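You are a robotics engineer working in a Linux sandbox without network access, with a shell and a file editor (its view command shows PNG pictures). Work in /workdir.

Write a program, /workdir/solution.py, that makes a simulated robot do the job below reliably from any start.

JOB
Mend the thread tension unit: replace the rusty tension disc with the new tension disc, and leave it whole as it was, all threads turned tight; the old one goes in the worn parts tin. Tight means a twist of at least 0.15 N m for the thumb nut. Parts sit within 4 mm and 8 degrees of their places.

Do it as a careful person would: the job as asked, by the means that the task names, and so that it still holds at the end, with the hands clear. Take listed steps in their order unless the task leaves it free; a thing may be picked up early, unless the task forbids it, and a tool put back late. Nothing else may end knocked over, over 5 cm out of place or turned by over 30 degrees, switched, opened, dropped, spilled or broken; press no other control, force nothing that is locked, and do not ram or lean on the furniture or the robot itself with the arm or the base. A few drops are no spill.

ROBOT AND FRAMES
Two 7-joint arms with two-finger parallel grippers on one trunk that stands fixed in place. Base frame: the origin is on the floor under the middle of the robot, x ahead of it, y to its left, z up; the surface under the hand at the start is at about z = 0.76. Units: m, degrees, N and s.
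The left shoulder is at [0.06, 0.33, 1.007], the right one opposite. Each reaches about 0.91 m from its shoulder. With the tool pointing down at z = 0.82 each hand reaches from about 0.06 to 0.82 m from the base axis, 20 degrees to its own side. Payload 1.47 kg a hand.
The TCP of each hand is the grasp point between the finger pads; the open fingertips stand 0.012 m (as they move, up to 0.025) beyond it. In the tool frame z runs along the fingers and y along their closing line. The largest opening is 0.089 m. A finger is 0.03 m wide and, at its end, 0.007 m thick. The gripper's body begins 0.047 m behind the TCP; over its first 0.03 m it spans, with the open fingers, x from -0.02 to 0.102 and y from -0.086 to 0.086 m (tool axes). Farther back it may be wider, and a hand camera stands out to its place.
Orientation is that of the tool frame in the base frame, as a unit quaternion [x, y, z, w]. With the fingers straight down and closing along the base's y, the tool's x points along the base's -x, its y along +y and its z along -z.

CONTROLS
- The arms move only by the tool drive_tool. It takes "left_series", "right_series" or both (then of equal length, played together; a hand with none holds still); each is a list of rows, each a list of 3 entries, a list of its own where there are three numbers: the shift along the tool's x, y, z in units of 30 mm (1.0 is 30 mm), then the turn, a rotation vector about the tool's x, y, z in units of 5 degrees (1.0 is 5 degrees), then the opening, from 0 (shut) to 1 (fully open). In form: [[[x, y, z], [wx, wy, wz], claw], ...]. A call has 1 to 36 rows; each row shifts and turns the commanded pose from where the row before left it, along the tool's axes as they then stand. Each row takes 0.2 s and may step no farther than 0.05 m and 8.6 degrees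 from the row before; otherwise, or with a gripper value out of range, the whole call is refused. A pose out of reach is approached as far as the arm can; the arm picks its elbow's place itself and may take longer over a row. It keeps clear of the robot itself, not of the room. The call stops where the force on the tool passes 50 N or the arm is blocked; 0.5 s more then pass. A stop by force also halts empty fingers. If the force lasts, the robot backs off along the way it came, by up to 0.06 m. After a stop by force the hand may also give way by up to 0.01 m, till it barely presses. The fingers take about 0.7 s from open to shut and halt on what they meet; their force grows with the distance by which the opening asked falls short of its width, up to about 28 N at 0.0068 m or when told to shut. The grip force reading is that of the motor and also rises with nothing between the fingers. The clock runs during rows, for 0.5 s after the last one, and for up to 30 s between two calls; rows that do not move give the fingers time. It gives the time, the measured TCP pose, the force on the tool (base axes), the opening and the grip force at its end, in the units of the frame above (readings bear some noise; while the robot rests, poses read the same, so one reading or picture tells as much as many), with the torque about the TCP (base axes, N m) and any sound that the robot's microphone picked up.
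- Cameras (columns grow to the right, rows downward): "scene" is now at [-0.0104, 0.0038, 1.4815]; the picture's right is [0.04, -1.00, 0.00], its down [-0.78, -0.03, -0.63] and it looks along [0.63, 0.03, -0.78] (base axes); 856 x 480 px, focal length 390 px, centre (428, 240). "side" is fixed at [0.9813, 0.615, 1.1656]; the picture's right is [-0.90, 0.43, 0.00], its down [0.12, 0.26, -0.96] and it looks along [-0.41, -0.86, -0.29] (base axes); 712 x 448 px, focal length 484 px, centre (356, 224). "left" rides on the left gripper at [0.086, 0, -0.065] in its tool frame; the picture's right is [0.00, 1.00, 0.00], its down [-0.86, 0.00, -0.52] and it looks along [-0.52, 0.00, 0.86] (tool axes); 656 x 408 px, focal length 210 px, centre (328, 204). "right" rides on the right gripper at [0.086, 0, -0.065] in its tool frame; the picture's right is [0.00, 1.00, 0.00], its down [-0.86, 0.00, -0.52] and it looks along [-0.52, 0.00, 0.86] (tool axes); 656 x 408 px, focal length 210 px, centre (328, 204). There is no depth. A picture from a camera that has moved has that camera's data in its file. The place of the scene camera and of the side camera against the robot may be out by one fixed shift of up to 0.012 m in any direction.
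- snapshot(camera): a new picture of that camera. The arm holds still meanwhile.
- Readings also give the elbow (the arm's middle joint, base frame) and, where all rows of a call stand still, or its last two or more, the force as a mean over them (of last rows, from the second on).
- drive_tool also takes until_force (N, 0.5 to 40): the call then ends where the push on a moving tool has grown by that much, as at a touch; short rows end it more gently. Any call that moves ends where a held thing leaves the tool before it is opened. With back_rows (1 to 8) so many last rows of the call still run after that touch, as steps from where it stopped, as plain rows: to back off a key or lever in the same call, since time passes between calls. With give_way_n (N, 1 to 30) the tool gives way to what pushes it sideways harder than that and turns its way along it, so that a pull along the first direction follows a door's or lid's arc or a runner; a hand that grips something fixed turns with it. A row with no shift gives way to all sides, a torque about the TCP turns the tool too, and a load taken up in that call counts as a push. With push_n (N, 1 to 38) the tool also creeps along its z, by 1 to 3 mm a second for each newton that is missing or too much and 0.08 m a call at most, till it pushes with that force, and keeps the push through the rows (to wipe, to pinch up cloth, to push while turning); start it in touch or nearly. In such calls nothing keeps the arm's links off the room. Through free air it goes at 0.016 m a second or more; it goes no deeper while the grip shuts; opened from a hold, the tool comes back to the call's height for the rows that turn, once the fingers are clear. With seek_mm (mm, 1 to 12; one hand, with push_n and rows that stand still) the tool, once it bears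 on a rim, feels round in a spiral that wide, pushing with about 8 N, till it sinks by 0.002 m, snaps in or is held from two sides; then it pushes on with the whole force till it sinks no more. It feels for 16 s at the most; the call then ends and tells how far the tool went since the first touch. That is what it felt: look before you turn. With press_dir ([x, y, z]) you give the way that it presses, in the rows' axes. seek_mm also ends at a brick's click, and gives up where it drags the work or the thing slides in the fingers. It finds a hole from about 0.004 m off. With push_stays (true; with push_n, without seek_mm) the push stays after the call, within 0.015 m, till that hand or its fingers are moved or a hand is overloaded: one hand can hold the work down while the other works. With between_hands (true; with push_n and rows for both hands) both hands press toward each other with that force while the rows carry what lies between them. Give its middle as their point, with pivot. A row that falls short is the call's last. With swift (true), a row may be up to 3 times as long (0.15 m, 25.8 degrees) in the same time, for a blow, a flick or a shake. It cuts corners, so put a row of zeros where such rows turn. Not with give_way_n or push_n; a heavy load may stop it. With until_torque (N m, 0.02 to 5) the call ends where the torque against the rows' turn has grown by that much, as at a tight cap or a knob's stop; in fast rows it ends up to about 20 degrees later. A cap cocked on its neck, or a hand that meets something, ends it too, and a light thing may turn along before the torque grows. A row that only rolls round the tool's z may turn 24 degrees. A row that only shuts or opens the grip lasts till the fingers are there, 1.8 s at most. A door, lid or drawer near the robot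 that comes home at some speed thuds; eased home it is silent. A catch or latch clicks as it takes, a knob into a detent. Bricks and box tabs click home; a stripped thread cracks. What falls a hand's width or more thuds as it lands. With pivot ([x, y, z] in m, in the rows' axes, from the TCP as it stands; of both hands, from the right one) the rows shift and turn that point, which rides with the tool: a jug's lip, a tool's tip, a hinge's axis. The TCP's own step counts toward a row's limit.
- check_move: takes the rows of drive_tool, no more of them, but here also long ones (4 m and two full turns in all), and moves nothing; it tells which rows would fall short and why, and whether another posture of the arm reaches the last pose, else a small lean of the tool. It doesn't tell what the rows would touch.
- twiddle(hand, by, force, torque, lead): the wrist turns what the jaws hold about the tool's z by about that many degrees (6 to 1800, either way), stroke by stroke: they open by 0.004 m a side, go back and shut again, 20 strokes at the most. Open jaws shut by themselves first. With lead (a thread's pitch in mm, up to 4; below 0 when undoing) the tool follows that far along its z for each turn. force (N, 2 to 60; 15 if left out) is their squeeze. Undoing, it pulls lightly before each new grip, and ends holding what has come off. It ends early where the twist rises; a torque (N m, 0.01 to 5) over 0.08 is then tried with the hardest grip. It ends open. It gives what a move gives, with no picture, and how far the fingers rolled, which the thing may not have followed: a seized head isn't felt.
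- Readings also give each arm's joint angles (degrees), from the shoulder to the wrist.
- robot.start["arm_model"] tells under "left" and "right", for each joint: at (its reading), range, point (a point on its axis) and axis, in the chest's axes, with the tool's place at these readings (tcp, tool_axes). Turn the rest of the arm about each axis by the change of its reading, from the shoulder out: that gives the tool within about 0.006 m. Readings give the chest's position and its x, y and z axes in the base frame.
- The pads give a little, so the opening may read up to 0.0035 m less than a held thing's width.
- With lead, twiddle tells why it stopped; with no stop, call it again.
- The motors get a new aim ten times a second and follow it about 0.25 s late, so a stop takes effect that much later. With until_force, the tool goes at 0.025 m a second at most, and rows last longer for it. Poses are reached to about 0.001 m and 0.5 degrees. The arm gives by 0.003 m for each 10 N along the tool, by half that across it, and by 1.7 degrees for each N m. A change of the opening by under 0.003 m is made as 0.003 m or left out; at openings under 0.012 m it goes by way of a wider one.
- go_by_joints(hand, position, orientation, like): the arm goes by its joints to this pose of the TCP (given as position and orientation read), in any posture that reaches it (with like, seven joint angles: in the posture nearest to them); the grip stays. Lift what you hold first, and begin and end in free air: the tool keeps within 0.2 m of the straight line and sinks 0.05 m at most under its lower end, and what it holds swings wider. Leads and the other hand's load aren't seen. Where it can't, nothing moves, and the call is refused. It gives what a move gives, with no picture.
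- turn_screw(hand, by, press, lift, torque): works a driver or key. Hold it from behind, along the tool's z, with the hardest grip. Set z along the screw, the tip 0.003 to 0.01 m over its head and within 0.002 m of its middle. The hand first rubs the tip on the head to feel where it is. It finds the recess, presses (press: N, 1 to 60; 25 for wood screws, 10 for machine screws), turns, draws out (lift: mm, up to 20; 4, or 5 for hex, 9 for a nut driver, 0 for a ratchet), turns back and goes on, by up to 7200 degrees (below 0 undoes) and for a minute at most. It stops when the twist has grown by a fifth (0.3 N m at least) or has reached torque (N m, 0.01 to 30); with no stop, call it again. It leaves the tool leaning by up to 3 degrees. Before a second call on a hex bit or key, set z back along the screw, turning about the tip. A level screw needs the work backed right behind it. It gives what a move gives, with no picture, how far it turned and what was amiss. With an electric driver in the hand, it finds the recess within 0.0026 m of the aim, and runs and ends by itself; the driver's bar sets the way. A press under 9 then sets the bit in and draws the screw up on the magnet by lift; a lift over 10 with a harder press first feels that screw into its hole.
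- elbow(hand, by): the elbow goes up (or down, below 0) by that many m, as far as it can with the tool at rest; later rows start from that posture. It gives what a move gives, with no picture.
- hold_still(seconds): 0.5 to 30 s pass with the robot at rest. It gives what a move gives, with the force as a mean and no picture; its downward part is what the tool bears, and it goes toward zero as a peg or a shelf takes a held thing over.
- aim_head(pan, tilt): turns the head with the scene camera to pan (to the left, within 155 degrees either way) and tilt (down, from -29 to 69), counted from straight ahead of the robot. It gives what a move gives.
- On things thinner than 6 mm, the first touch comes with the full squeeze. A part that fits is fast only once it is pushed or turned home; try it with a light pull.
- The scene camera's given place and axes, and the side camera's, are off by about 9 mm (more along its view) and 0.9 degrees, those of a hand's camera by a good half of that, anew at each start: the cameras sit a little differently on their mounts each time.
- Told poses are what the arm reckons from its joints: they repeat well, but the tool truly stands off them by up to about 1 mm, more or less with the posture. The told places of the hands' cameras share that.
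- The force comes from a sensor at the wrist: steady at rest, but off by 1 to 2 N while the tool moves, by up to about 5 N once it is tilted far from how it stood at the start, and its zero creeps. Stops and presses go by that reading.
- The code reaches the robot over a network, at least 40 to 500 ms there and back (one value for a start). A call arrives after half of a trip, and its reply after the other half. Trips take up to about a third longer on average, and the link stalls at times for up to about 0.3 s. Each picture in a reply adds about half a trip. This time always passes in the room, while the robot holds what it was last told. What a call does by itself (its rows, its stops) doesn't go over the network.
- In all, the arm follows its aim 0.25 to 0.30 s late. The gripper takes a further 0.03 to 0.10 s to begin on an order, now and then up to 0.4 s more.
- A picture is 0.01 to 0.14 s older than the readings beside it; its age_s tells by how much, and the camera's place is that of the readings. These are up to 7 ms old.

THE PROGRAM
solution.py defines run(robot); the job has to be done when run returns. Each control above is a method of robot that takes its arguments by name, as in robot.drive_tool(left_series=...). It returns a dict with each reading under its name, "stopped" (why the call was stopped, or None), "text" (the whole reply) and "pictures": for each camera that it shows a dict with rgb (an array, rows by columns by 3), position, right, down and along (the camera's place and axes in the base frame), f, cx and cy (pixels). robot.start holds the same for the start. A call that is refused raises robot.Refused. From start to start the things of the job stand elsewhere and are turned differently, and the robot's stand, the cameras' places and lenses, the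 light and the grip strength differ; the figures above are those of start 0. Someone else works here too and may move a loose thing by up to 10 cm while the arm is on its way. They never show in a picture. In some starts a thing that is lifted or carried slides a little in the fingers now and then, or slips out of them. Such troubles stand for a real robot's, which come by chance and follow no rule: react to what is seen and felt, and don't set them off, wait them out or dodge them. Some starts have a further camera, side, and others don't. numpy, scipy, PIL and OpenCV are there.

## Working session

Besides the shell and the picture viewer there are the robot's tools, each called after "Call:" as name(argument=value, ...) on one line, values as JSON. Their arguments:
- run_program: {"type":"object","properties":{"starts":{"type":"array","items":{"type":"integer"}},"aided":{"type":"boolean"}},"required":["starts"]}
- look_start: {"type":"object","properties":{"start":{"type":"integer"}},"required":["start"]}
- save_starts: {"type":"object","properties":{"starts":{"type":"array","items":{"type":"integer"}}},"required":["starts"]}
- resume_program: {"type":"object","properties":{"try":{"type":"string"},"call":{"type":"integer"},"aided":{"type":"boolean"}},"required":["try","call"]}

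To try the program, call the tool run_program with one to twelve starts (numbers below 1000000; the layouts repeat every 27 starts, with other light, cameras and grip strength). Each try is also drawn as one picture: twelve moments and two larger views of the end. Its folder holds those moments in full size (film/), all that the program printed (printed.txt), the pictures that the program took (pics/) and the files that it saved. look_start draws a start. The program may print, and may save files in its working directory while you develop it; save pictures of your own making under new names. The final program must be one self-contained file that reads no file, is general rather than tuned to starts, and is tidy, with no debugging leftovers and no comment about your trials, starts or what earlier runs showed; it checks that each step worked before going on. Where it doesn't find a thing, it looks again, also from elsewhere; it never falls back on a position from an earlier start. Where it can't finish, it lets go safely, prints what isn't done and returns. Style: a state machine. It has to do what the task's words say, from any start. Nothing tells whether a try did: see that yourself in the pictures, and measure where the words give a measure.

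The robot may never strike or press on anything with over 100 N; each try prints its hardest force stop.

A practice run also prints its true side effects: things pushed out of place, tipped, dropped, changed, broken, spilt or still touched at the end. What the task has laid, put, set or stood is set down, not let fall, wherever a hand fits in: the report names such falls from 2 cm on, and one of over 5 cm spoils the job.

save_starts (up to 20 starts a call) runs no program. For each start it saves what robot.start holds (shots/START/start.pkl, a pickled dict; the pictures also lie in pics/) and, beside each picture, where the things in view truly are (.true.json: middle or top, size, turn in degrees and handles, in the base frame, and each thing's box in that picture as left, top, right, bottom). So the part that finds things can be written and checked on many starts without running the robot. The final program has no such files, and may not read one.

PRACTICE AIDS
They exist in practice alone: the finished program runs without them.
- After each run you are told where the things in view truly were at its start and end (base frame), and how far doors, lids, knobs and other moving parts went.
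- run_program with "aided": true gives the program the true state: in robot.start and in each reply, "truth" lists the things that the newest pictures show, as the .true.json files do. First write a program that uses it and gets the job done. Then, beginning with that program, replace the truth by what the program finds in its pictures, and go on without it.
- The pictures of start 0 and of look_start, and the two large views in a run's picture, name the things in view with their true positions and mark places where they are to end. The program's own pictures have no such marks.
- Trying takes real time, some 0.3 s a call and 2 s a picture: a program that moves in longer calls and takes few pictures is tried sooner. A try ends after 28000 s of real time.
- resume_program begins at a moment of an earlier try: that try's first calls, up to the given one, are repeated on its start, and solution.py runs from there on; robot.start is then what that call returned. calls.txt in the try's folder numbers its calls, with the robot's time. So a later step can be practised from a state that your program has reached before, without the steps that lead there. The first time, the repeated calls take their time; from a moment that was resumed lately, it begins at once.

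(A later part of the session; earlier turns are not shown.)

```bash
cd /workdir; cat > summ.py <<'E'
import json,pickle,glob,os
import numpy as np
def things(s):
    th={}
    for c in ['scene','left','right','side']:
        p=f'shots/{s}/pics/000_{c}.true.json'
        if os.path.exists(p):
            for t in json.load(open(p))['things']:
                if 'centre' in t: th.setdefault(t['name'],t)
    return th
if __name__=='__main__':
  names=set()
  for s in range(40):
    st=pickle.load(open(f'shots/{s}/start.pkl','rb'))
    th=things(s); names|=set(th)
    g=lambda n:(tuple(th[n]['centre'][:2]),th[n].get('yaw')) if n in th else None
    print(s,len(st['pictures']),'blk',g('tension block'),'new',g('new tension disc'),'tin',g('worn parts tin'),'tray',g('scrap tray'), th['tension block']['size'], th['tension block']['foot_top_z'],th.get('thumb nut',{}).get('foot_top_z'))
  print(names)
E
python3 summ.py
python3 - <<'E'
import pickle,numpy as np,cv2
from PIL import Image
ims=[]
for s in range(12):
    st=pickle.load(open(f'/workdir/shots/{s}/start.pkl','rb'))
    ims.append(st['pictures']['scene']['rgb'][20:340,200:700])
Image.fromarray(np.vstack([np.hstack(ims[i*3:i*3+3]) for i in range(4)])).save('/workdir/pics/m0.png')
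E
```

```text
0 4 blk ((0.588, -0.108), -106.0) new ((0.687, -0.087), -167.0) tin ((0.524, 0.05), -59.0) tray ((0.65, 0.09), -90.0) [0.096, 0.072, 0.072] [0.76, 0.832] [0.823, 0.838]
1 4 blk ((0.644, -0.074), -134.0) new ((0.538, -0.223), -114.0) tin ((0.506, 0.06), -77.0) tray ((0.65, 0.09), -90.0) [0.096, 0.072, 0.072] [0.76, 0.832] [0.823, 0.838]
2 4 blk ((0.713, -0.122), -127.0) new ((0.601, -0.213), 129.0) tin ((0.583, -0.013), 67.0) tray ((0.7, 0.14), -90.0) [0.096, 0.072, 0.072] [0.76, 0.832] [0.823, 0.838]
3 4 blk ((0.627, 0.043), -92.0) new ((0.715, -0.219), 14.0) tin ((0.792, -0.068), 39.0) tray ((0.75, 0.09), -90.0) [0.096, 0.072, 0.072] [0.76, 0.832] [0.823, 0.838]
4 4 blk ((0.71, 0.08), -96.0) new ((0.593, 0.071), -24.0) tin ((0.552, 0.184), -96.0) tray ((0.7, 0.24), -90.0) [0.096, 0.072, 0.072] [0.76, 0.832] [0.823, 0.838]
5 4 blk ((0.659, -0.157), -93.0) new ((0.506, -0.048), -29.0) tin ((0.514, 0.085), -73.0) tray None [0.096, 0.072, 0.072] [0.76, 0.832] [0.823, 0.838]
6 4 blk ((0.703, -0.281), -43.0) new ((0.723, -0.102), -34.0) tin ((0.567, 0.031), -61.0) tray ((0.7, 0.09), -90.0) [0.096, 0.072, 0.072] [0.76, 0.832] [0.823, 0.838]
7 4 blk ((0.542, -0.044), -103.0) new ((0.491, -0.158), -112.0) tin ((0.472, 0.122), -102.0) tray ((0.6, 0.14), -90.0) [0.096, 0.072, 0.072] [0.76, 0.832] [0.823, 0.838]
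8 4 blk ((0.582, -0.112), -100.0) new ((0.692, 0.076), -31.0) tin ((0.579, 0.215), -91.0) tray None [0.096, 0.072, 0.072] [0.76, 0.832] [0.823, 0.838]
9 4 blk ((0.467, 0.091), -135.0) new ((0.589, 0.104), -87.0) tin ((0.467, 0.24), -124.0) tray ((0.6, 0.24), -90.0) [0.096, 0.072, 0.072] [0.76, 0.832] [0.823, 0.838]
10 4 blk ((0.6, -0.192), -75.0) new ((0.705, -0.141), -129.0) tin ((0.56, -0.012), -111.0) tray ((0.7, 0.04), -90.0) [0.096, 0.072, 0.072] [0.76, 0.832] [0.823, 0.838]
11 4 blk ((0.727, -0.141), -96.0) new ((0.742, -0.301), -13.0) tin ((0.612, 0.04), -69.0) tray ((0.75, 0.04), -90.0) [0.096, 0.072, 0.072] [0.76, 0.832] [0.823, 0.838]
12 4 blk ((0.609, 0.054), -119.0) new ((0.528, -0.076), 121.0) tin ((0.467, 0.13), -75.0) tray ((0.6, 0.24), -90.0) [0.096, 0.072, 0.072] [0.76, 0.832] [0.823, 0.838]
13 4 blk ((0.578, -0.062), -116.0) new ((0.587, -0.29), -94.0) tin ((0.577, 0.083), -116.0) tray ((0.7, 0.09), -90.0) [0.096, 0.072, 0.072] [0.76, 0.832] [0.823, 0.838]
14 4 blk ((0.629, -0.171), -137.0) new ((0.754, -0.08), 116.0) tin ((0.559, -0.008), -77.0) tray None [0.096, 0.072, 0.072] [0.76, 0.832] [0.823, 0.838]
15 4 blk ((0.52, 0.035), -61.0) new ((0.529, -0.153), 140.0) tin ((0.545, 0.174), -96.0) tray ((0.65, 0.19), -90.0) [0.096, 0.072, 0.072] [0.76, 0.832] [0.823, 0.838]
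16 4 blk ((0.73, -0.166), -76.0) new ((0.622, -0.297), 152.0) tin ((0.594, 0.036), -89.0) tray None [0.096, 0.072, 0.072] [0.76, 0.832] [0.823, 0.838]
17 4 blk ((0.654, -0.149), -92.0) new ((0.519, 0.065), -138.0) tin ((0.635, -0.003), -140.0) tray ((0.7, 0.14), -90.0) [0.096, 0.072, 0.072] [0.76, 0.832] [0.823, 0.838]
18 4 blk ((0.681, 0.069), -51.0) new ((0.65, -0.057), -133.0) tin ((0.56, 0.116), -80.0) tray None [0.096, 0.072, 0.072] [0.76, 0.832] [0.823, 0.838]
19 4 blk ((0.61, -0.14), -60.0) new ((0.64, 0.006), -115.0) tin ((0.542, -0.003), 4.0) tray ((0.7, 0.14), -90.0) [0.096, 0.072, 0.072] [0.76, 0.832] [0.823, 0.838]
20 4 blk ((0.559, -0.028), -78.0) new ((0.536, -0.146), 112.0) tin ((0.529, 0.178), -77.0) tray ((0.65, 0.19), -90.0) [0.096, 0.072, 0.072] [0.76, 0.832] [0.823, 0.838]
21 4 blk ((0.619, -0.07), -147.0) new ((0.505, -0.105), 25.0) tin ((0.455, 0.097), 3.0) tray ((0.6, 0.14), -90.0) [0.096, 0.072, 0.072] [0.76, 0.832] [0.823, 0.838]
22 4 blk ((0.709, -0.168), -61.0) new ((0.716, -0.04), -90.0) tin ((0.578, 0.048), -73.0) tray None [0.096, 0.072, 0.072] [0.76, 0.832] [0.823, 0.838]
23 4 blk ((0.654, -0.054), -160.0) new ((0.697, -0.259), -132.0) tin ((0.622, 0.111), -53.0) tray None [0.096, 0.072, 0.072] [0.76, 0.832] [0.823, 0.838]
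24 4 blk ((0.639, -0.015), -124.0) new ((0.519, -0.05), -65.0) tin ((0.476, 0.103), -99.0) tray ((0.6, 0.14), -90.0) [0.096, 0.072, 0.072] [0.76, 0.832] [0.823, 0.838]
25 4 blk ((0.613, -0.075), -101.0) new ((0.478, -0.051), -7.0) tin ((0.485, 0.18), -87.0) tray ((0.6, 0.19), -90.0) [0.096, 0.072, 0.072] [0.76, 0.832] [0.823, 0.838]
26 4 blk ((0.655, -0.083), -112.0) new ((0.546, -0.044), 161.0) tin ((0.597, 0.063), 2.0) tray ((0.7, 0.19), -90.0) [0.096, 0.072, 0.072] [0.76, 0.832] [0.823, 0.838]
27 4 blk ((0.588, -0.108), -106.0) new ((0.687, -0.087), -167.0) tin ((0.524, 0.05), -59.0) tray ((0.65, 0.09), -90.0) [0.096, 0.072, 0.072] [0.76, 0.832] [0.823, 0.838]
28 4 blk ((0.644, -0.074), -134.0) new ((0.538, -0.223), -114.0) tin ((0.506, 0.06), -77.0) tray ((0.65, 0.09), -90.0) [0.096, 0.072, 0.072] [0.76, 0.832] [0.823, 0.838]
29 4 blk ((0.713, -0.123), -127.0) new ((0.601, -0.213), 129.0) tin ((0.583, -0.013), 67.0) tray None [0.096, 0.072, 0.072] [0.76, 0.832] [0.823, 0.838]
30 4 blk ((0.627, 0.043), -92.0) new ((0.715, -0.219), 14.0) tin None tray None [0.096, 0.072, 0.072] [0.76, 0.832] [0.823, 0.838]
31 4 blk ((0.71, 0.08), -96.0) new ((0.593, 0.071), -24.0) tin ((0.552, 0.184), -96.0) tray ((0.7, 0.24), -90.0) [0.096, 0.072, 0.072] [0.76, 0.832] [0.823, 0.838]
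32 4 blk ((0.659, -0.157), -93.0) new ((0.506, -0.048), -29.0) tin ((0.514, 0.085), -73.0) tray ((0.65, 0.09), -90.0) [0.096, 0.072, 0.072] [0.76, 0.832] [0.823, 0.838]
33 4 blk ((0.703, -0.281), -43.0) new ((0.723, -0.102), -34.0) tin ((0.567, 0.031), -61.0) tray ((0.7, 0.09), -90.0) [0.096, 0.072, 0.072] [0.76, 0.832] [0.823, 0.838]
34 4 blk ((0.542, -0.044), -103.0) new ((0.491, -0.158), -112.0) tin ((0.472, 0.122), -102.0) tray ((0.6, 0.14), -90.0) [0.096, 0.072, 0.072] [0.76, 0.832] [0.823, 0.838]
35 4 blk ((0.582, -0.112), -100.0) new ((0.692, 0.076), -31.0) tin ((0.579, 0.215), -91.0) tray None [0.096, 0.072, 0.072] [0.76, 0.832] [0.823, 0.838]
36 4 blk ((0.468, 0.09), -135.0) new ((0.589, 0.104), -87.0) tin ((0.467, 0.24), -124.0) tray None [0.096, 0.072, 0.072] [0.76, 0.832] [0.823, 0.838]
37 4 blk ((0.6, -0.192), -75.0) new ((0.705, -0.141), -129.0) tin ((0.56, -0.012), -111.0) tray ((0.7, 0.04), -90.0) [0.096, 0.072, 0.072] [0.76, 0.832] [0.823, 0.838]
38 4 blk ((0.727, -0.141), -96.0) new ((0.742, -0.301), -13.0) tin ((0.612, 0.04), -69.0) tray None [0.096, 0.072, 0.072] [0.76, 0.832] [0.823, 0.838]
39 4 blk ((0.609, 0.054), -119.0) new ((0.528, -0.076), 121.0) tin ((0.467, 0.13), -75.0) tray ((0.6, 0.24), -90.0) [0.096, 0.072, 0.072] [0.76, 0.832] [0.823, 0.838]
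{'bobbin winder shaft', 'bobbin winder lever', 'brass pressure disc', 'worn parts tin', 'stitch pattern dial', 'felt offcut', 'new tension disc', 'felt patch', 'lint roller', 'reverse button', 'tension spring', 'stitch length dial', 'start stop button', 'power switch', 'handwheel', 'bobbin cover', 'scrap tray', 'rusty tension disc', 'speed slider', 'thumb nut', 'tension block'}
```

View /workdir/pics/m0.png

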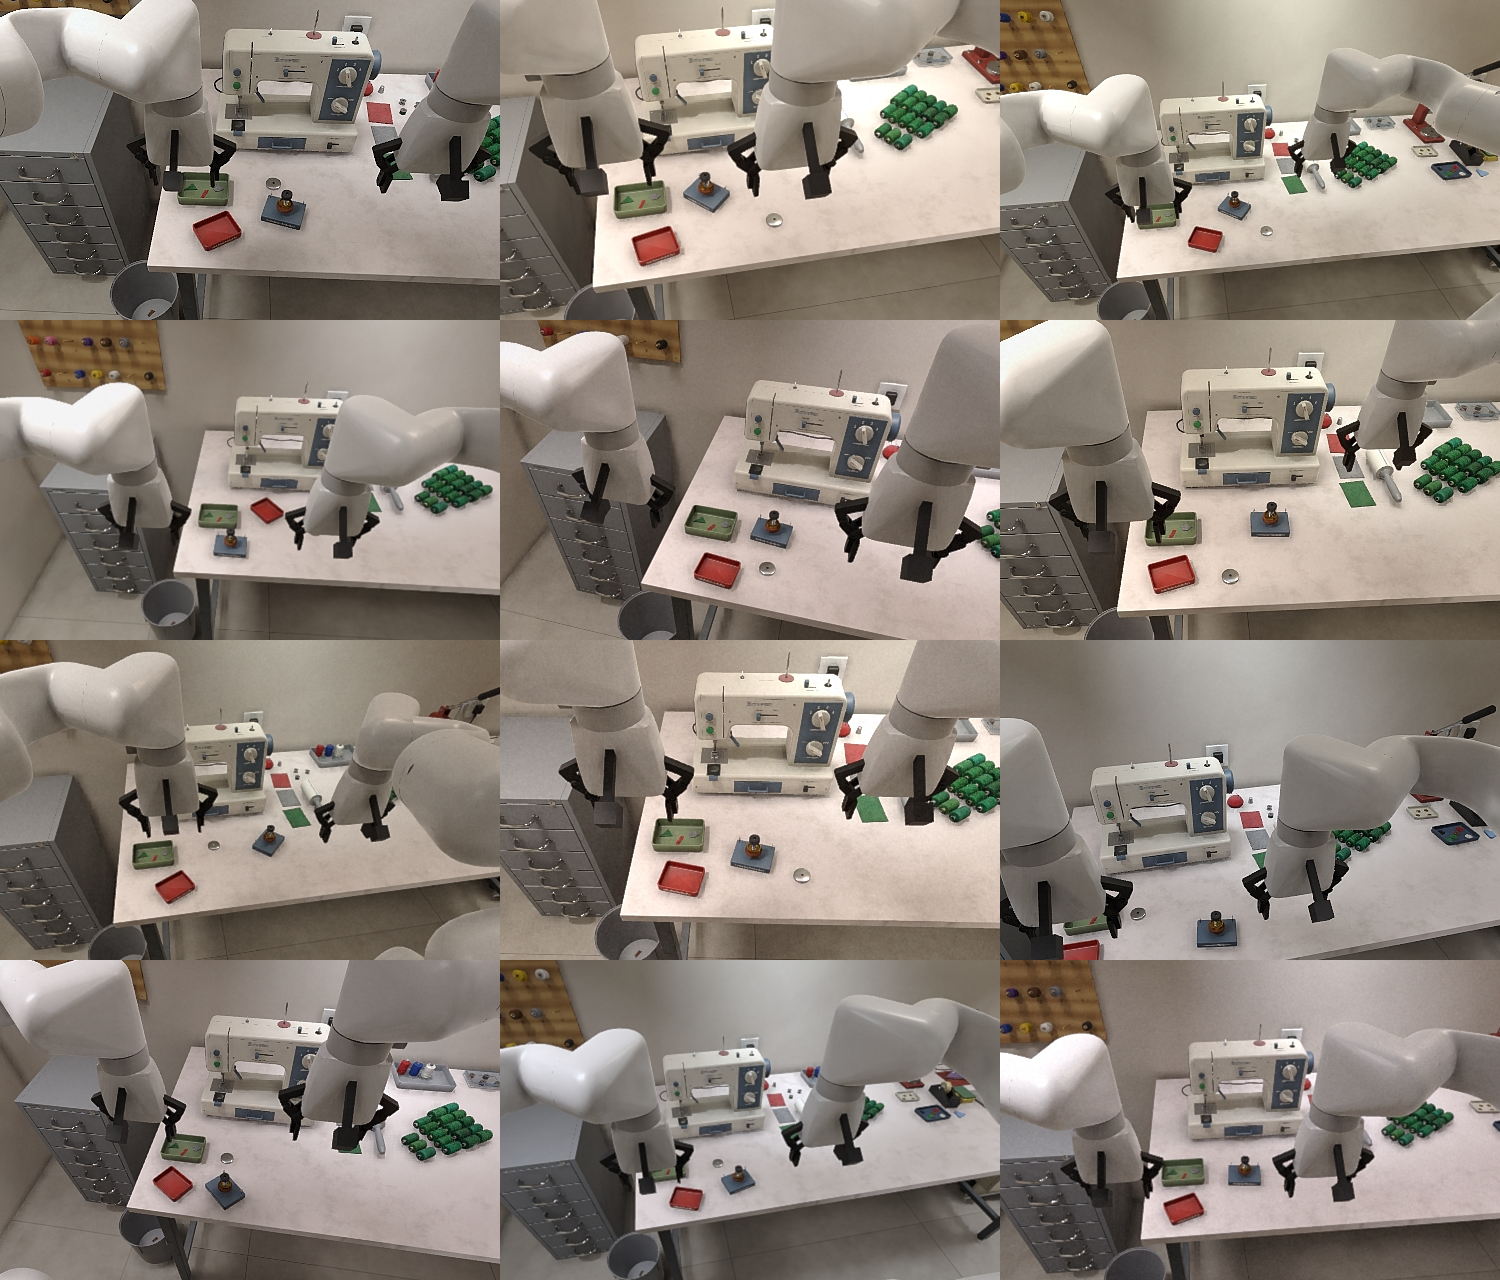

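```bash
cd /workdir; cat > lib0.py <<'E'
import numpy as np, pickle
from scipy.spatial.transform import Rotation as Rot
def down(yaw=0., pitch=0.):
    return Rot.from_euler('z',yaw,degrees=True)*Rot.from_quat([0,1,0,0])*Rot.from_euler('y',pitch,degrees=True)
class Arm:
    def __init__(s,robot,side):
        s.r=robot; s.side=side; s.last=robot.start; s.claw=1.0
    def pose(s):
        return np.array(s.last[s.side+'_position']),Rot.from_quat(s.last[s.side+'_orientation'])
    def rows(s,p,R,step=0.04,turn=8,claw=None):
        p0,R0=s.pose(); R=R0 if R is None else R
        if claw is not None: s.claw=claw
        rv=(R0.inv()*R).as_rotvec()
        n=int(max(1,np.ceil(np.linalg.norm(p-p0)/step),np.ceil(np.degrees(np.linalg.norm(rv))/turn)))
        out=[]
        for i in range(n):
            Ri=R0*Rot.from_rotvec(rv*i/n)
            out.append([(Ri.inv().apply((p-p0)/n)/0.03).tolist(),(np.degrees(rv)/n/5).tolist(),s.claw])
        return out
    def drive(s,rows,**kw):
        s.last=s.r.drive_tool(**{s.side+'_series':rows},**kw); return s.last
    def go(s,p,R=None,step=0.04,claw=None,**kw):
        rows=s.rows(np.array(p,float),R,step,claw=claw)
        for i in range(0,len(rows),36): s.drive(rows[i:i+36],**kw)
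        return s.last
    def grip(s,claw,n=1):
        s.claw=claw
        return s.drive([[[0,0,0],[0,0,0],claw]]*n)
    def show(s,tag=''):
        l=s.last;k=s.side
        print(tag,'t',l['time_s'],l[k+'_position'],np.round((Rot.from_quat(l[k+'_orientation'])*down().inv()).as_rotvec(degrees=True),2),'F',l[k+'_ft_force'],'T',l[k+'_wrist_torque'],'w',l[k+'_gripper_width'],l[k+'_gripper_force'],'stop',l['stopped'])
def truth(rep,name):
    t=rep['truth']
    if isinstance(t,dict): t=t.get('things',t)
    for x in t:
        if x['name']==name and 'centre' in x: return x
E
cat lib0.py > solution.py; cat >> solution.py <<'E'
def run(robot):
    print(robot.start['truth'])
    a=Arm(robot,'right')
    b=np.array([0.588,-0.108,0.81])
    l=Arm(robot,'left'); l.go([0.40,0.30,1.05],down(0)); print(l.last['text']); print(l.last.keys(), l.last['pictures'].keys())
    for i,(yaw,pitch,d) in enumerate([(0,0,0.12),(0,0,0.06),(40,0,0.06),(0,-25,0.06)]):
        R=down(yaw,pitch)
        a.go(b+[0,0,d],R); a.show()
        r=robot.snapshot(camera='right')
        if i==0: print(r['text'], r.keys())
    a.go([0.687,-0.087,0.90],down(0));a.show()
    r=robot.snapshot(camera='right')
    a.go([0.687,-0.087,0.90],down(80));a.show()
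    a.go([0.687,-0.087,0.80],down(80));a.show()
    r=robot.snapshot(camera='right')
    a.go([0.687,-0.087,0.92],down(80));a.show()
E
```

```text
(no output)
```

Call:
run_program(starts=[0], aided=true)

```text
start 0: the program ran to its end; ended at 16 s after 15 calls; force stops 0; side effects: none; picture: runs/003_start0/film.png
truly, at the start (base frame, m): tension block middle [0.588, -0.108, 0.796], turned -106.0 degrees; new tension disc middle [0.687, -0.087, 0.764], turned -167.0 degrees; brass pressure disc middle [0.588, -0.108, 0.803], turned -106.0 degrees; tension spring middle [0.588, -0.108, 0.812], turned -106.0 degrees; thumb nut middle [0.588, -0.108, 0.83], turned -106.0 degrees; rusty tension disc middle [0.588, -0.108, 0.795], turned -106.0 degrees; worn parts tin top [0.524, 0.05, 0.764], turned -59.0 degrees; worn parts tin middle [0.524, 0.05, 0.771], turned -59.0 degrees; felt offcut middle [0.638, 0.09, 0.765], turned -20.0 degrees; scrap tray middle [0.65, 0.09, 0.775], turned -90.0 degrees; felt offcut middle [0.665, 0.124, 0.765], turned -90.0 degrees; felt offcut middle [0.662, 0.056, 0.765], turned 50.0 degrees; reverse button middle [0.85, 0.017, 0.978], slid to -0.0 (shut 0.0, open 0.003); start stop button middle [0.85, 0.017, 0.942], slid to -0.0 (shut 0.0, open 0.003); stitch length dial middle [0.844, -0.249, 0.978], turned to -20.0 degrees (shut -60.0, open 60.0); bobbin cover middle [0.823, 0.01, 0.829], slid to 0.0 (shut 0.0, open 0.034)
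truly, at the end (base frame, m): tension block middle [0.588, -0.108, 0.796], turned -106.0 degrees; new tension disc middle [0.687, -0.087, 0.764], turned -167.0 degrees; brass pressure disc middle [0.588, -0.108, 0.803], turned -106.0 degrees; tension spring middle [0.588, -0.108, 0.812], turned -106.0 degrees; thumb nut middle [0.588, -0.108, 0.83], turned -106.0 degrees; rusty tension disc middle [0.588, -0.108, 0.795], turned -106.0 degrees; worn parts tin top [0.524, 0.05, 0.764], turned -59.0 degrees; bobbin cover middle [0.823, 0.01, 0.829], slid to 0.0 (shut 0.0, open 0.034); presser foot lever middle [0.87, -0.038, 0.909], turned to -0.0 degrees (shut 0.0, open 55.0); accessory drawer middle [0.842, -0.11, 0.788], slid to 0.0 (shut 0.0, open 0.065); start stop button middle [0.85, 0.017, 0.942], slid to -0.0 (shut 0.0, open 0.003); felt offcut middle [0.662, 0.056, 0.765], turned 50.0 degrees; reverse button middle [0.85, 0.017, 0.978], slid to -0.0 (shut 0.0, open 0.003); power switch middle [0.805, -0.239, 0.796], slid to 0.0 (shut 0.0, open 0.022); scrap tray middle [0.65, 0.09, 0.775], turned -90.0 degrees; sewing machine middle [0.9, -0.12, 0.927], turned -90.0 degrees
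truly, parts that move: reverse button slides from 0 (shut) to 3 (open) mm: -0 at the start, -0 to -0 on the way, -0 at the end; start stop button slides from 0 (shut) to 3 (open) mm: -0 at the start, -0 to -0 on the way, -0 at the end; stitch length dial turns from -60 (shut) to 60 (open) degrees: -20 at the start, -20 to -20 on the way, -20 at the end; bobbin cover slides from 0 (shut) to 34 (open) mm: 0 at the start, 0 to 0 on the way, 0 at the end; stitch pattern dial turns from -60 (shut) to 60 (open) degrees: -60 at the start, -60 to -60 on the way, -60 at the end; power switch slides from 0 (shut) to 22 (open) mm: 0 at the start, 0 to 0 on the way, 0 at the end; speed slider slides from 0 (shut) to 40 (open) mm: 0 at the start, 0 to 0 on the way, 0 at the end; accessory drawer slides from 0 (shut) to 65 (open) mm: 0 at the start, 0 to 0 on the way, 0 at the end
, {'name': 'bobbin cover', 'centre': [0.823, 0.01, 0.829], 'handles': [[0.806, 0.01, 0.826]], 'moves': 'slides', 'axis': [-1.0, 0.0, 0.0], 'now': 0.0, 'shut_open': [0.0, 0.034]}]
time_s: 2.0
left_position: [0.3997, 0.3012, 1.0503]
left_orientation: [0.0, 1.0, -0.001, 0.0]
left_ft_force: [0.1, 0.3, 0.2]
left_wrist_torque: [-0.04, 0.01, 0.0]
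left_gripper_width: 0.0887
left_gripper_force: 0.1
left_joint angles: [18.3, -27.6, -10.7, 128.9, -5.0, 78.3, -170.2]
left_elbow: [-0.0229, 0.3681, 1.2909]
right_position: [0.4364, -0.2806, 1.0389]
right_orientation: [0.001, 1.0, 0.0, -0.001]
right_ft_force: [-0.1, 0.0, -0.1]
right_wrist_torque: [0.01, -0.01, 0.01]
right_gripper_width: 0.0887
right_gripper_force: 0.2
right_joint angles: [87.1, -46.9, -56.3, 121.6, -37.3, 89.3, -138.0]
right_elbow: [0.094, -0.5262, 1.2289]
left joints allow a turn about the tool's z of: [10.0, -360.0]
chest position: [0.0, 0.0001, 1.007]
chest axes: [[1.0, 0.0001, 0.0], [-0.0001, 1.0, 0.0], [0.0, 0.0, 1.0]]
head pan, tilt: [2.3, 51.0]
dict_keys(['stopped', 'text', 'time_s', 'left_position', 'left_orientation', 'left_ft_force', 'left_wrist_torque', 'left_gripper_width', 'left_gripper_force', 'left_joint angles', 'left_elbow', 'right_position', 'right_orientation', 'right_ft_force', 'right_wrist_torque', 'right_gripper_width', 'right_gripper_force', 'right_joint angles', 'right_elbow', "left joints allow a turn about the tool's z of", 'chest position', 'chest axes', 'head pan, tilt', 'truth', 'pictures']) dict_keys([])
 t 4.1 [0.5883, -0.1074, 0.9301] [-0.11  0.46 -0.23] F [0.1, 0.3, -0.1] T [-0.03, 0.0, 0.01] w 0.0887 0.1 stop None
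taken dict_keys(['stopped', 'text', 'taken', 'truth', 'pictures'])
 t 5.6 [0.5877, -0.108, 0.8701] [ 0.   -0.34  0.46] F [0.1, -0.2, 0.0] T [0.01, 0.01, 0.01] w 0.0887 0.0 stop None
 t 7.5 [0.589, -0.108, 0.8702] [ 0.   -0.35 39.88] F [0.1, -0.1, -0.2] T [0.01, 0.01, 0.02] w 0.0887 0.0 stop None
 t 9.7 [0.5869, -0.1081, 0.8701] [  0.12 -24.96  -0.12] F [0.0, -0.1, 0.2] T [0.02, 0.01, 0.02] w 0.0887 0.0 stop None
 t 11.6 [0.687, -0.0866, 0.8986] [-0.23  0.23  0.  ] F [0.1, -0.2, -0.3] T [0.03, 0.01, 0.0] w 0.0887 0.0 stop None
 t 13.9 [0.6872, -0.0862, 0.8994] [ 0.12  0.   42.31] F [0.1, 0.2, 0.3] T [-0.02, 0.01, 0.01] w 0.0887 0.0 stop None
 t 14.9 [0.6873, -0.087, 0.8994] [ 0.   0.  42.2] F [0.2, -0.1, 0.0] T [0.02, 0.04, 0.0] w 0.0887 0.1 stop None
 t 16.0 [0.6873, -0.0869, 0.8994] [ 0.    0.12 42.2 ] F [0.0, 0.0, 0.0] T [0.0, 0.0, 0.0] w 0.0887 0.1 stop None
```

```bash
cd /workdir; ls -R runs/003_start0 | head -60; cat runs/003_start0/calls.txt; cat runs/003_start0/pics/*right.json | head -20
```

```text
runs/003_start0:
calls.txt
film
film.png
pics
printed.txt
solution.py

runs/003_start0/film:
00_0s.png
01_0s.png
02_6s.png
03_6s.png
04_6s.png
05_6s.png
06_12s.png
07_12s.png
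08_12s.png
09_12s.png
10_16s.png
11_16s.png

runs/003_start0/pics:
000_left.json
000_left.png
000_right.json
000_right.png
000_scene.json
000_scene.png
000_side.json
000_side.png
003_right.json
003_right.png
006_right.json
006_right.png
008_right.json
008_right.png
010_right.json
010_right.png
013_right.json
013_right.png
016_right.json
016_right.png
1 2.0 s drive_tool
2 4.1 s drive_tool
3 4.2 s snapshot
4 5.6 s drive_tool
5 5.7 s snapshot
6 7.5 s drive_tool
7 7.7 s snapshot
8 9.7 s drive_tool
9 9.8 s snapshot
10 11.6 s drive_tool
11 11.7 s snapshot
12 13.9 s drive_tool
13 14.9 s drive_tool
14 15.0 s snapshot
15 16.0 s drive_tool
{"position": [0.3501, -0.2805, 1.1037], "right": [0.0013, 1.0, 0.0003], "down": [0.8574, -0.0013, 0.5146], "along": [0.5146, -0.0005, -0.8574], "f": 209.8, "cx": 328.0, "cy": 204.0, "age_s": 0.029}{"position": [0.5015, -0.1071, 0.995], "right": [0.0013, 1.0, -0.0006], "down": [0.8584, -0.0009, 0.5131], "along": [0.5131, -0.0013, -0.8584], "f": 209.8, "cx": 328.0, "cy": 204.0, "age_s": 0.044}{"position": [0.5009, -0.1087, 0.9341], "right": [-0.0067, 1.0, 0.0001], "down": [0.8526, 0.0056, 0.5225], "along": [0.5224, 0.0035, -0.8527], "f": 209.8, "cx": 328.0, "cy": 204.0, "age_s": 0.047}{"position": [0.522, -0.1637, 0.9342], "right": [-0.6403, 0.7682, -0.0007], "down": [0.6551, 0.5464, 0.5218], "along": [0.4012, 0.3336, -0.8531], "f": 209.8, "cx": 328.0, "cy": 204.0, "age_s": 0.04}{"position": [0.4811, -0.1077, 0.8924], "right": [0.0012, 1.0, 0.0011], "down": [0.5588, -0.0016, 0.8293], "along": [0.8293, -0.0003, -0.5588], "f": 209.8, "cx": 328.0, "cy": 204.0, "age_s": 0.023}{"position": [0.6014, -0.0866, 0.9645], "right": [-0.0003, 1.0, -0.0031], "down": [0.8581, 0.0019, 0.5134], "along": [0.5134, -0.0026, -0.8581], "f": 209.8, "cx": 328.0, "cy": 204.0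, "age_s": 0.022}{"position": [0.6236, -0.1449, 0.9642], "right": [-0.6715, 0.7411, 0.0002], "down": [0.6349, 0.5751, 0.5159], "along": [0.3822, 0.3466, -0.8567], "f": 209.8, "cx": 328.0, "cy": 204.0, "age_s": 0.031}
```

View /workdir/runs/003_start0/film.png

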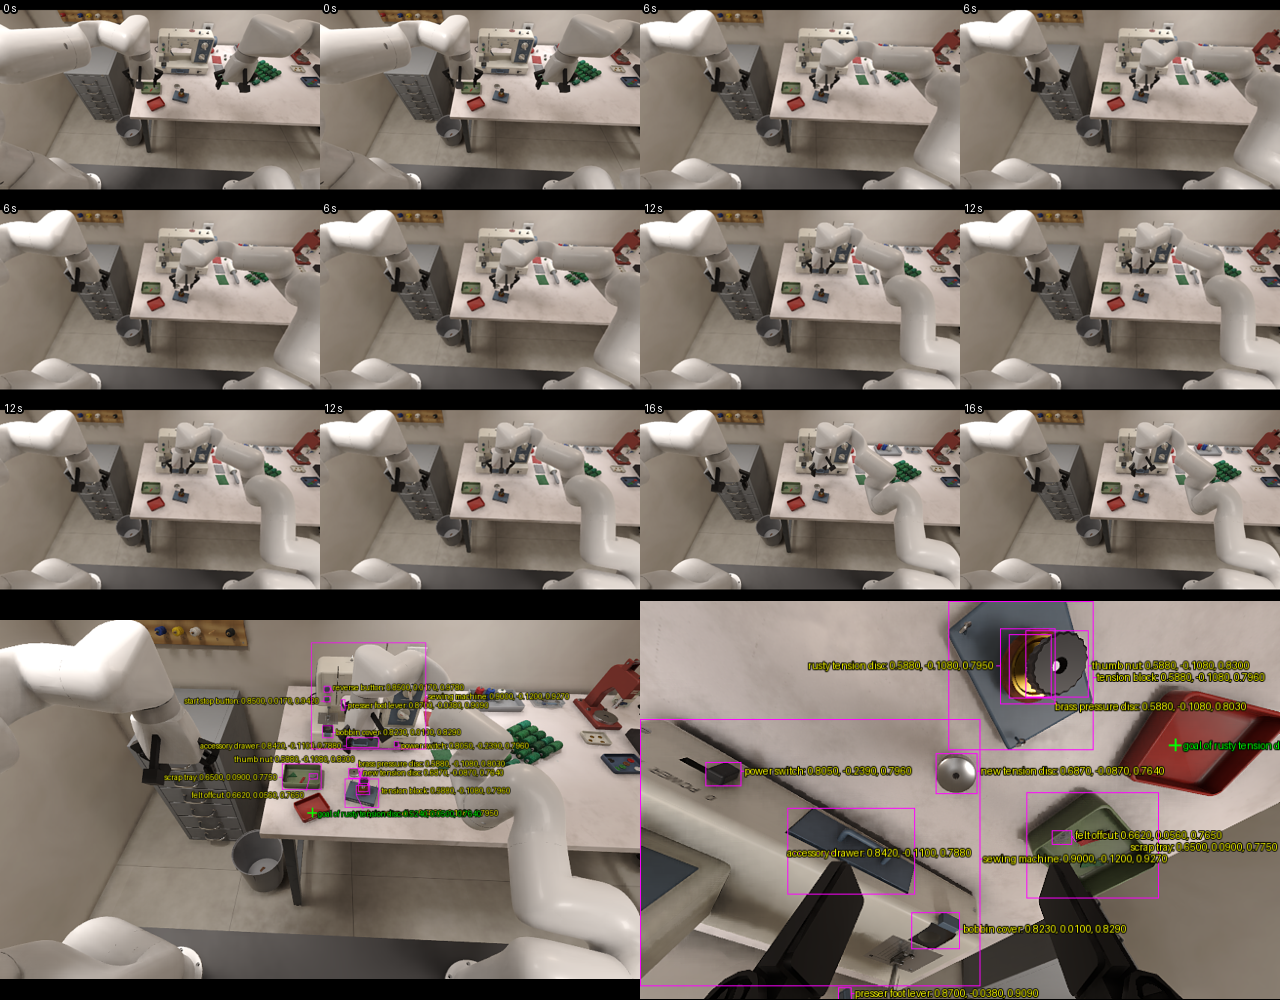

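```bash
cd /workdir; python3 - <<'E'
import numpy as np,cv2
from PIL import Image
d='runs/003_start0/pics/'
ims=[]
for n,(x,y) in [('003',(328,200)),('006',(328,215)),('008',(328,215)),('010',(328,225))]:
    im=np.array(Image.open(d+n+'_right.png').convert('RGB'))
    c=im[y-100:y+70,x-100:x+100]
    ims.append(cv2.resize(c,None,fx=4,fy=4,interpolation=cv2.INTER_CUBIC))
Image.fromarray(np.vstack([np.hstack(ims[:2]),np.hstack(ims[2:])])).save('pics/m1.png')
E
```

```text
(no output)
```

View /workdir/pics/m1.png

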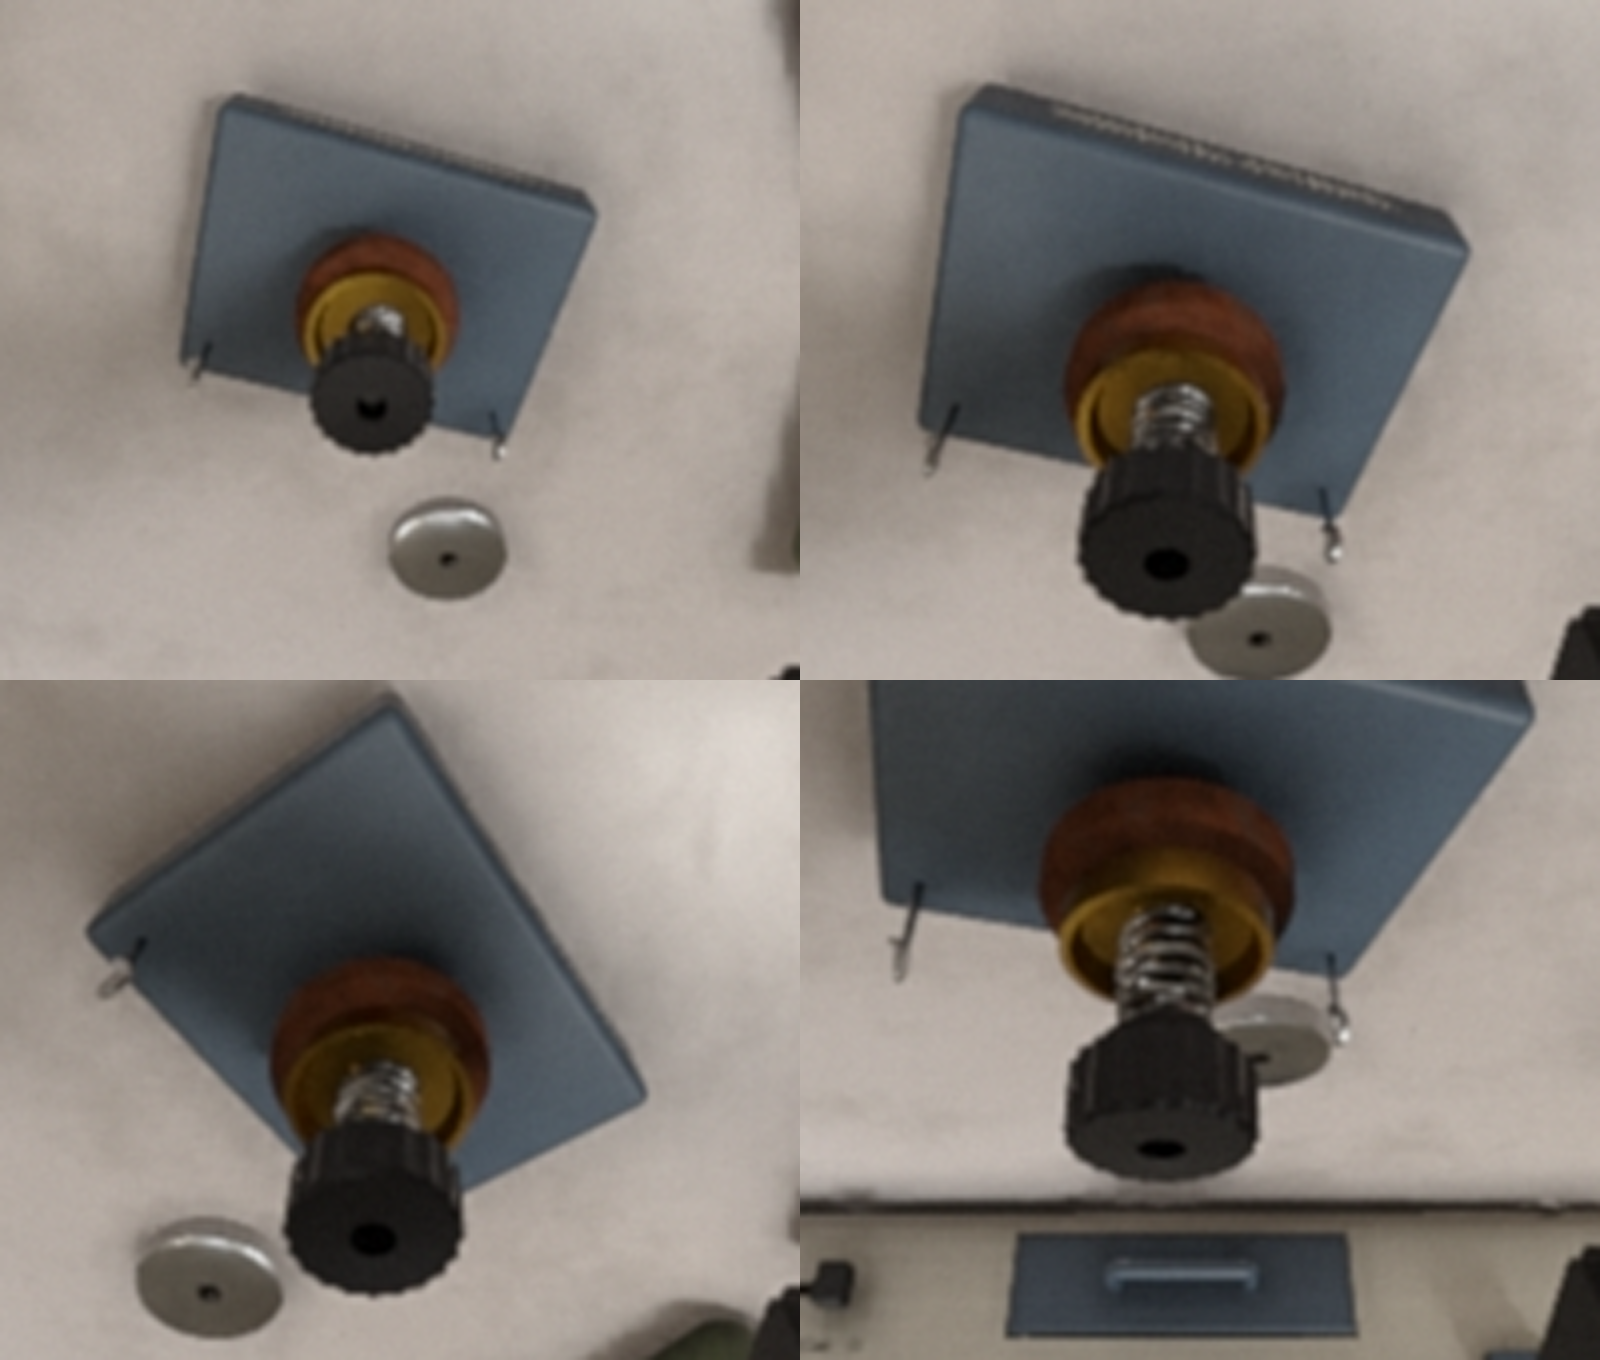

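```bash
cd /workdir; cat lib0.py > solution.py; cat >> solution.py <<'E'
def run(robot):
    a=Arm(robot,'right')
    b=np.array([0.588,-0.108,0.0])
    l=Arm(robot,'left'); l.go([0.40,0.30,1.05],down(0))
    a.go(b+[0,0,0.95],down(0))
    a.go(b+[0.0,0,0.90],down(0,-55)); a.show()
    a.go(b+[0.02,0,0.862],down(0,-55)); a.show()
    robot.snapshot(camera='right')
    a.go(b+[0.0,0,0.92],down(0,-55)); a.show()
    a.go(b+[0,0,0.90],down(0)); a.show()
    a.go(b+[0,0,0.87],down(0),claw=0.5); a.show()
    a.go(b+[0,0,0.84],down(0),step=0.01); a.show()
    robot.snapshot(camera='right')
    a.grip(0.0); a.show('gripped')
    robot.snapshot(camera='right')
    robot.snapshot(camera='side')
    for i in range(3):
        a.last=robot.twiddle(hand='right',by=-720,force=20,torque=0.5,lead=-1.0)
        print([x for x in a.last['text'].split('\n') if not x.startswith(('left','chest','head'))]); print(a.last.keys())
        a.show('tw')
        r=robot.snapshot(camera='right')
        print(truth(r,'thumb nut'),truth(r,'tension block'),truth(r,'tension spring'))
E
```

```text
(no output)
```

Call:
run_program(starts=[0], aided=true)

```text
start 0: the program ran to its end; ended at 193 s after 19 calls; force stops 0; side effects: none; picture: runs/004_start0/film.png
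truly, at the start (base frame, m): tension block middle [0.588, -0.108, 0.796], turned -106.0 degrees; new tension disc middle [0.687, -0.087, 0.764], turned -167.0 degrees; brass pressure disc middle [0.588, -0.108, 0.803], turned -106.0 degrees; tension spring middle [0.588, -0.108, 0.812], turned -106.0 degrees; thumb nut middle [0.588, -0.108, 0.83], turned -106.0 degrees; rusty tension disc middle [0.588, -0.108, 0.795], turned -106.0 degrees; worn parts tin top [0.524, 0.05, 0.764], turned -59.0 degrees; worn parts tin middle [0.524, 0.05, 0.771], turned -59.0 degrees; felt offcut middle [0.638, 0.09, 0.765], turned -20.0 degrees; scrap tray middle [0.65, 0.09, 0.775], turned -90.0 degrees; felt offcut middle [0.665, 0.124, 0.765], turned -90.0 degrees; felt offcut middle [0.662, 0.056, 0.765], turned 50.0 degrees; reverse button middle [0.85, 0.017, 0.978], slid to -0.0 (shut 0.0, open 0.003); start stop button middle [0.85, 0.017, 0.942], slid to -0.0 (shut 0.0, open 0.003); stitch length dial middle [0.844, -0.249, 0.978], turned to -20.0 degrees (shut -60.0, open 60.0); bobbin cover middle [0.823, 0.01, 0.829], slid to 0.0 (shut 0.0, open 0.034)
truly, at the end (base frame, m): tension block middle [0.588, -0.108, 0.796], turned -106.0 degrees; new tension disc middle [0.687, -0.087, 0.764], turned -167.0 degrees; brass pressure disc middle [0.588, -0.108, 0.803], turned -106.0 degrees; tension spring middle [0.588, -0.108, 0.812], turned -106.0 degrees; thumb nut middle [0.588, -0.108, 0.836], turned -104.0 degrees; rusty tension disc middle [0.588, -0.108, 0.795], turned -106.0 degrees; worn parts tin top [0.524, 0.05, 0.764], turned -59.0 degrees; worn parts tin middle [0.524, 0.05, 0.771], turned -59.0 degrees; felt offcut middle [0.662, 0.056, 0.765],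 turned 50.0 degrees; felt offcut middle [0.638, 0.09, 0.765], turned -20.0 degrees; scrap tray middle [0.65, 0.09, 0.775], turned -90.0 degrees; felt offcut middle [0.665, 0.124, 0.765], turned -90.0 degrees; power switch middle [0.805, -0.239, 0.796], slid to 0.0 (shut 0.0, open 0.022); accessory drawer middle [0.842, -0.11, 0.788], slid to 0.0 (shut 0.0, open 0.065); bobbin cover middle [0.823, 0.01, 0.829], slid to 0.0 (shut 0.0, open 0.034); speed slider middle [0.845, -0.1, 0.983], slid to 0.0 (shut 0.0, open 0.04)
truly, parts that move: reverse button slides from 0 (shut) to 3 (open) mm: -0 at the start, -0 to -0 on the way, -0 at the end; start stop button slides from 0 (shut) to 3 (open) mm: -0 at the start, -0 to -0 on the way, -0 at the end; stitch length dial turns from -60 (shut) to 60 (open) degrees: -20 at the start, -20 to -20 on the way, -20 at the end; bobbin cover slides from 0 (shut) to 34 (open) mm: 0 at the start, 0 to 0 on the way, 0 at the end; stitch pattern dial turns from -60 (shut) to 60 (open) degrees: -60 at the start, -60 to -60 on the way, -60 at the end; power switch slides from 0 (shut) to 22 (open) mm: 0 at the start, 0 to 0 on the way, 0 at the end; speed slider slides from 0 (shut) to 40 (open) mm: 0 at the start, 0 to 0 on the way, 0 at the end; presser foot lever turns from 0 (shut) to 55 (open) degrees: -0 at the start, -0 to -0 on the way, -0 at the end
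ion', 'left_orientation', 'left_ft_force', 'left_mean force', 'left_wrist_torque', 'left_gripper_width', 'left_gripper_force', 'left_joint angles', 'left_elbow', 'right_position', 'right_orientation', 'right_ft_force', 'right_mean force', 'right_wrist_torque', 'right_gripper_width', 'right_gripper_force', 'right_joint angles', 'right_elbow', 'chest position', 'chest axes', 'head pan, tilt', 'fingers rolled', 'strokes', 'truth', 'pictures'])
tw t 134.0 [0.5881, -0.109, 0.8439] [ 0.11 -0.34  0.  ] F [-0.1, 0.0, 0.1] T [0.0, -0.02, 0.01] w 0.0375 0.1 stop None
{'name': 'thumb nut', 'centre': [0.588, -0.108, 0.834], 'size': [0.026, 0.026, 0.015], 'yaw': -105.0, 'tilt': 0, 'foot_top_z': [0.827, 0.842]} {'name': 'tension block', 'centre': [0.588, -0.108, 0.796], 'size': [0.096, 0.072, 0.072], 'yaw': -106.0, 'tilt': 0, 'foot_top_z': [0.76, 0.832]} {'name': 'tension spring', 'centre': [0.588, -0.108, 0.812], 'size': [0.014, 0.014, 0.021], 'yaw': -106.0, 'tilt': 0, 'foot_top_z': [0.802, 0.823]}
['time_s: 193.1', 'right_position: [0.5881, -0.1094, 0.8457]', 'right_orientation: [-0.006, 1.0, 0.006, -0.002]', 'right_ft_force: [-0.2, 0.4, 0.1]', 'right_mean force: [-0.19, 0.43, 0.06]', 'right_wrist_torque: [-0.06, -0.03, 0.02]', 'right_gripper_width: 0.0375', 'right_gripper_force: 0.0', 'right_joint angles: [146.4, -66.2, -97.6, 96.6, -66.4, 79.9, -121.3]', 'right_elbow: [0.3138, -0.437, 1.1189]', 'fingers rolled: -720.0', 'strokes: 5']
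dict_keys(['stopped', 'text', 'time_s', 'left_position', 'left_orientation', 'left_ft_force', 'left_mean force', 'left_wrist_torque', 'left_gripper_width', 'left_gripper_force', 'left_joint angles', 'left_elbow', 'right_position', 'right_orientation', 'right_ft_force', 'right_mean force', 'right_wrist_torque', 'right_gripper_width', 'right_gripper_force', 'right_joint angles', 'right_elbow', 'chest position', 'chest axes', 'head pan, tilt', 'fingers rolled', 'strokes', 'truth', 'pictures'])
tw t 193.1 [0.5881, -0.1094, 0.8457] [0.69 0.23 0.69] F [-0.2, 0.4, 0.1] T [-0.06, -0.03, 0.02] w 0.0375 0.0 stop None
{'name': 'thumb nut', 'centre': [0.588, -0.108, 0.836], 'size': [0.026, 0.026, 0.015], 'yaw': -104.0, 'tilt': 0, 'foot_top_z': [0.829, 0.844]} {'name': 'tension block', 'centre': [0.588, -0.108, 0.796], 'size': [0.096, 0.072, 0.072], 'yaw': -106.0, 'tilt': 0, 'foot_top_z': [0.76, 0.832]} {'name': 'tension spring', 'centre': [0.588, -0.108, 0.812], 'size': [0.014, 0.014, 0.021], 'yaw': -106.0, 'tilt': 0, 'foot_top_z': [0.802, 0.823]}
```

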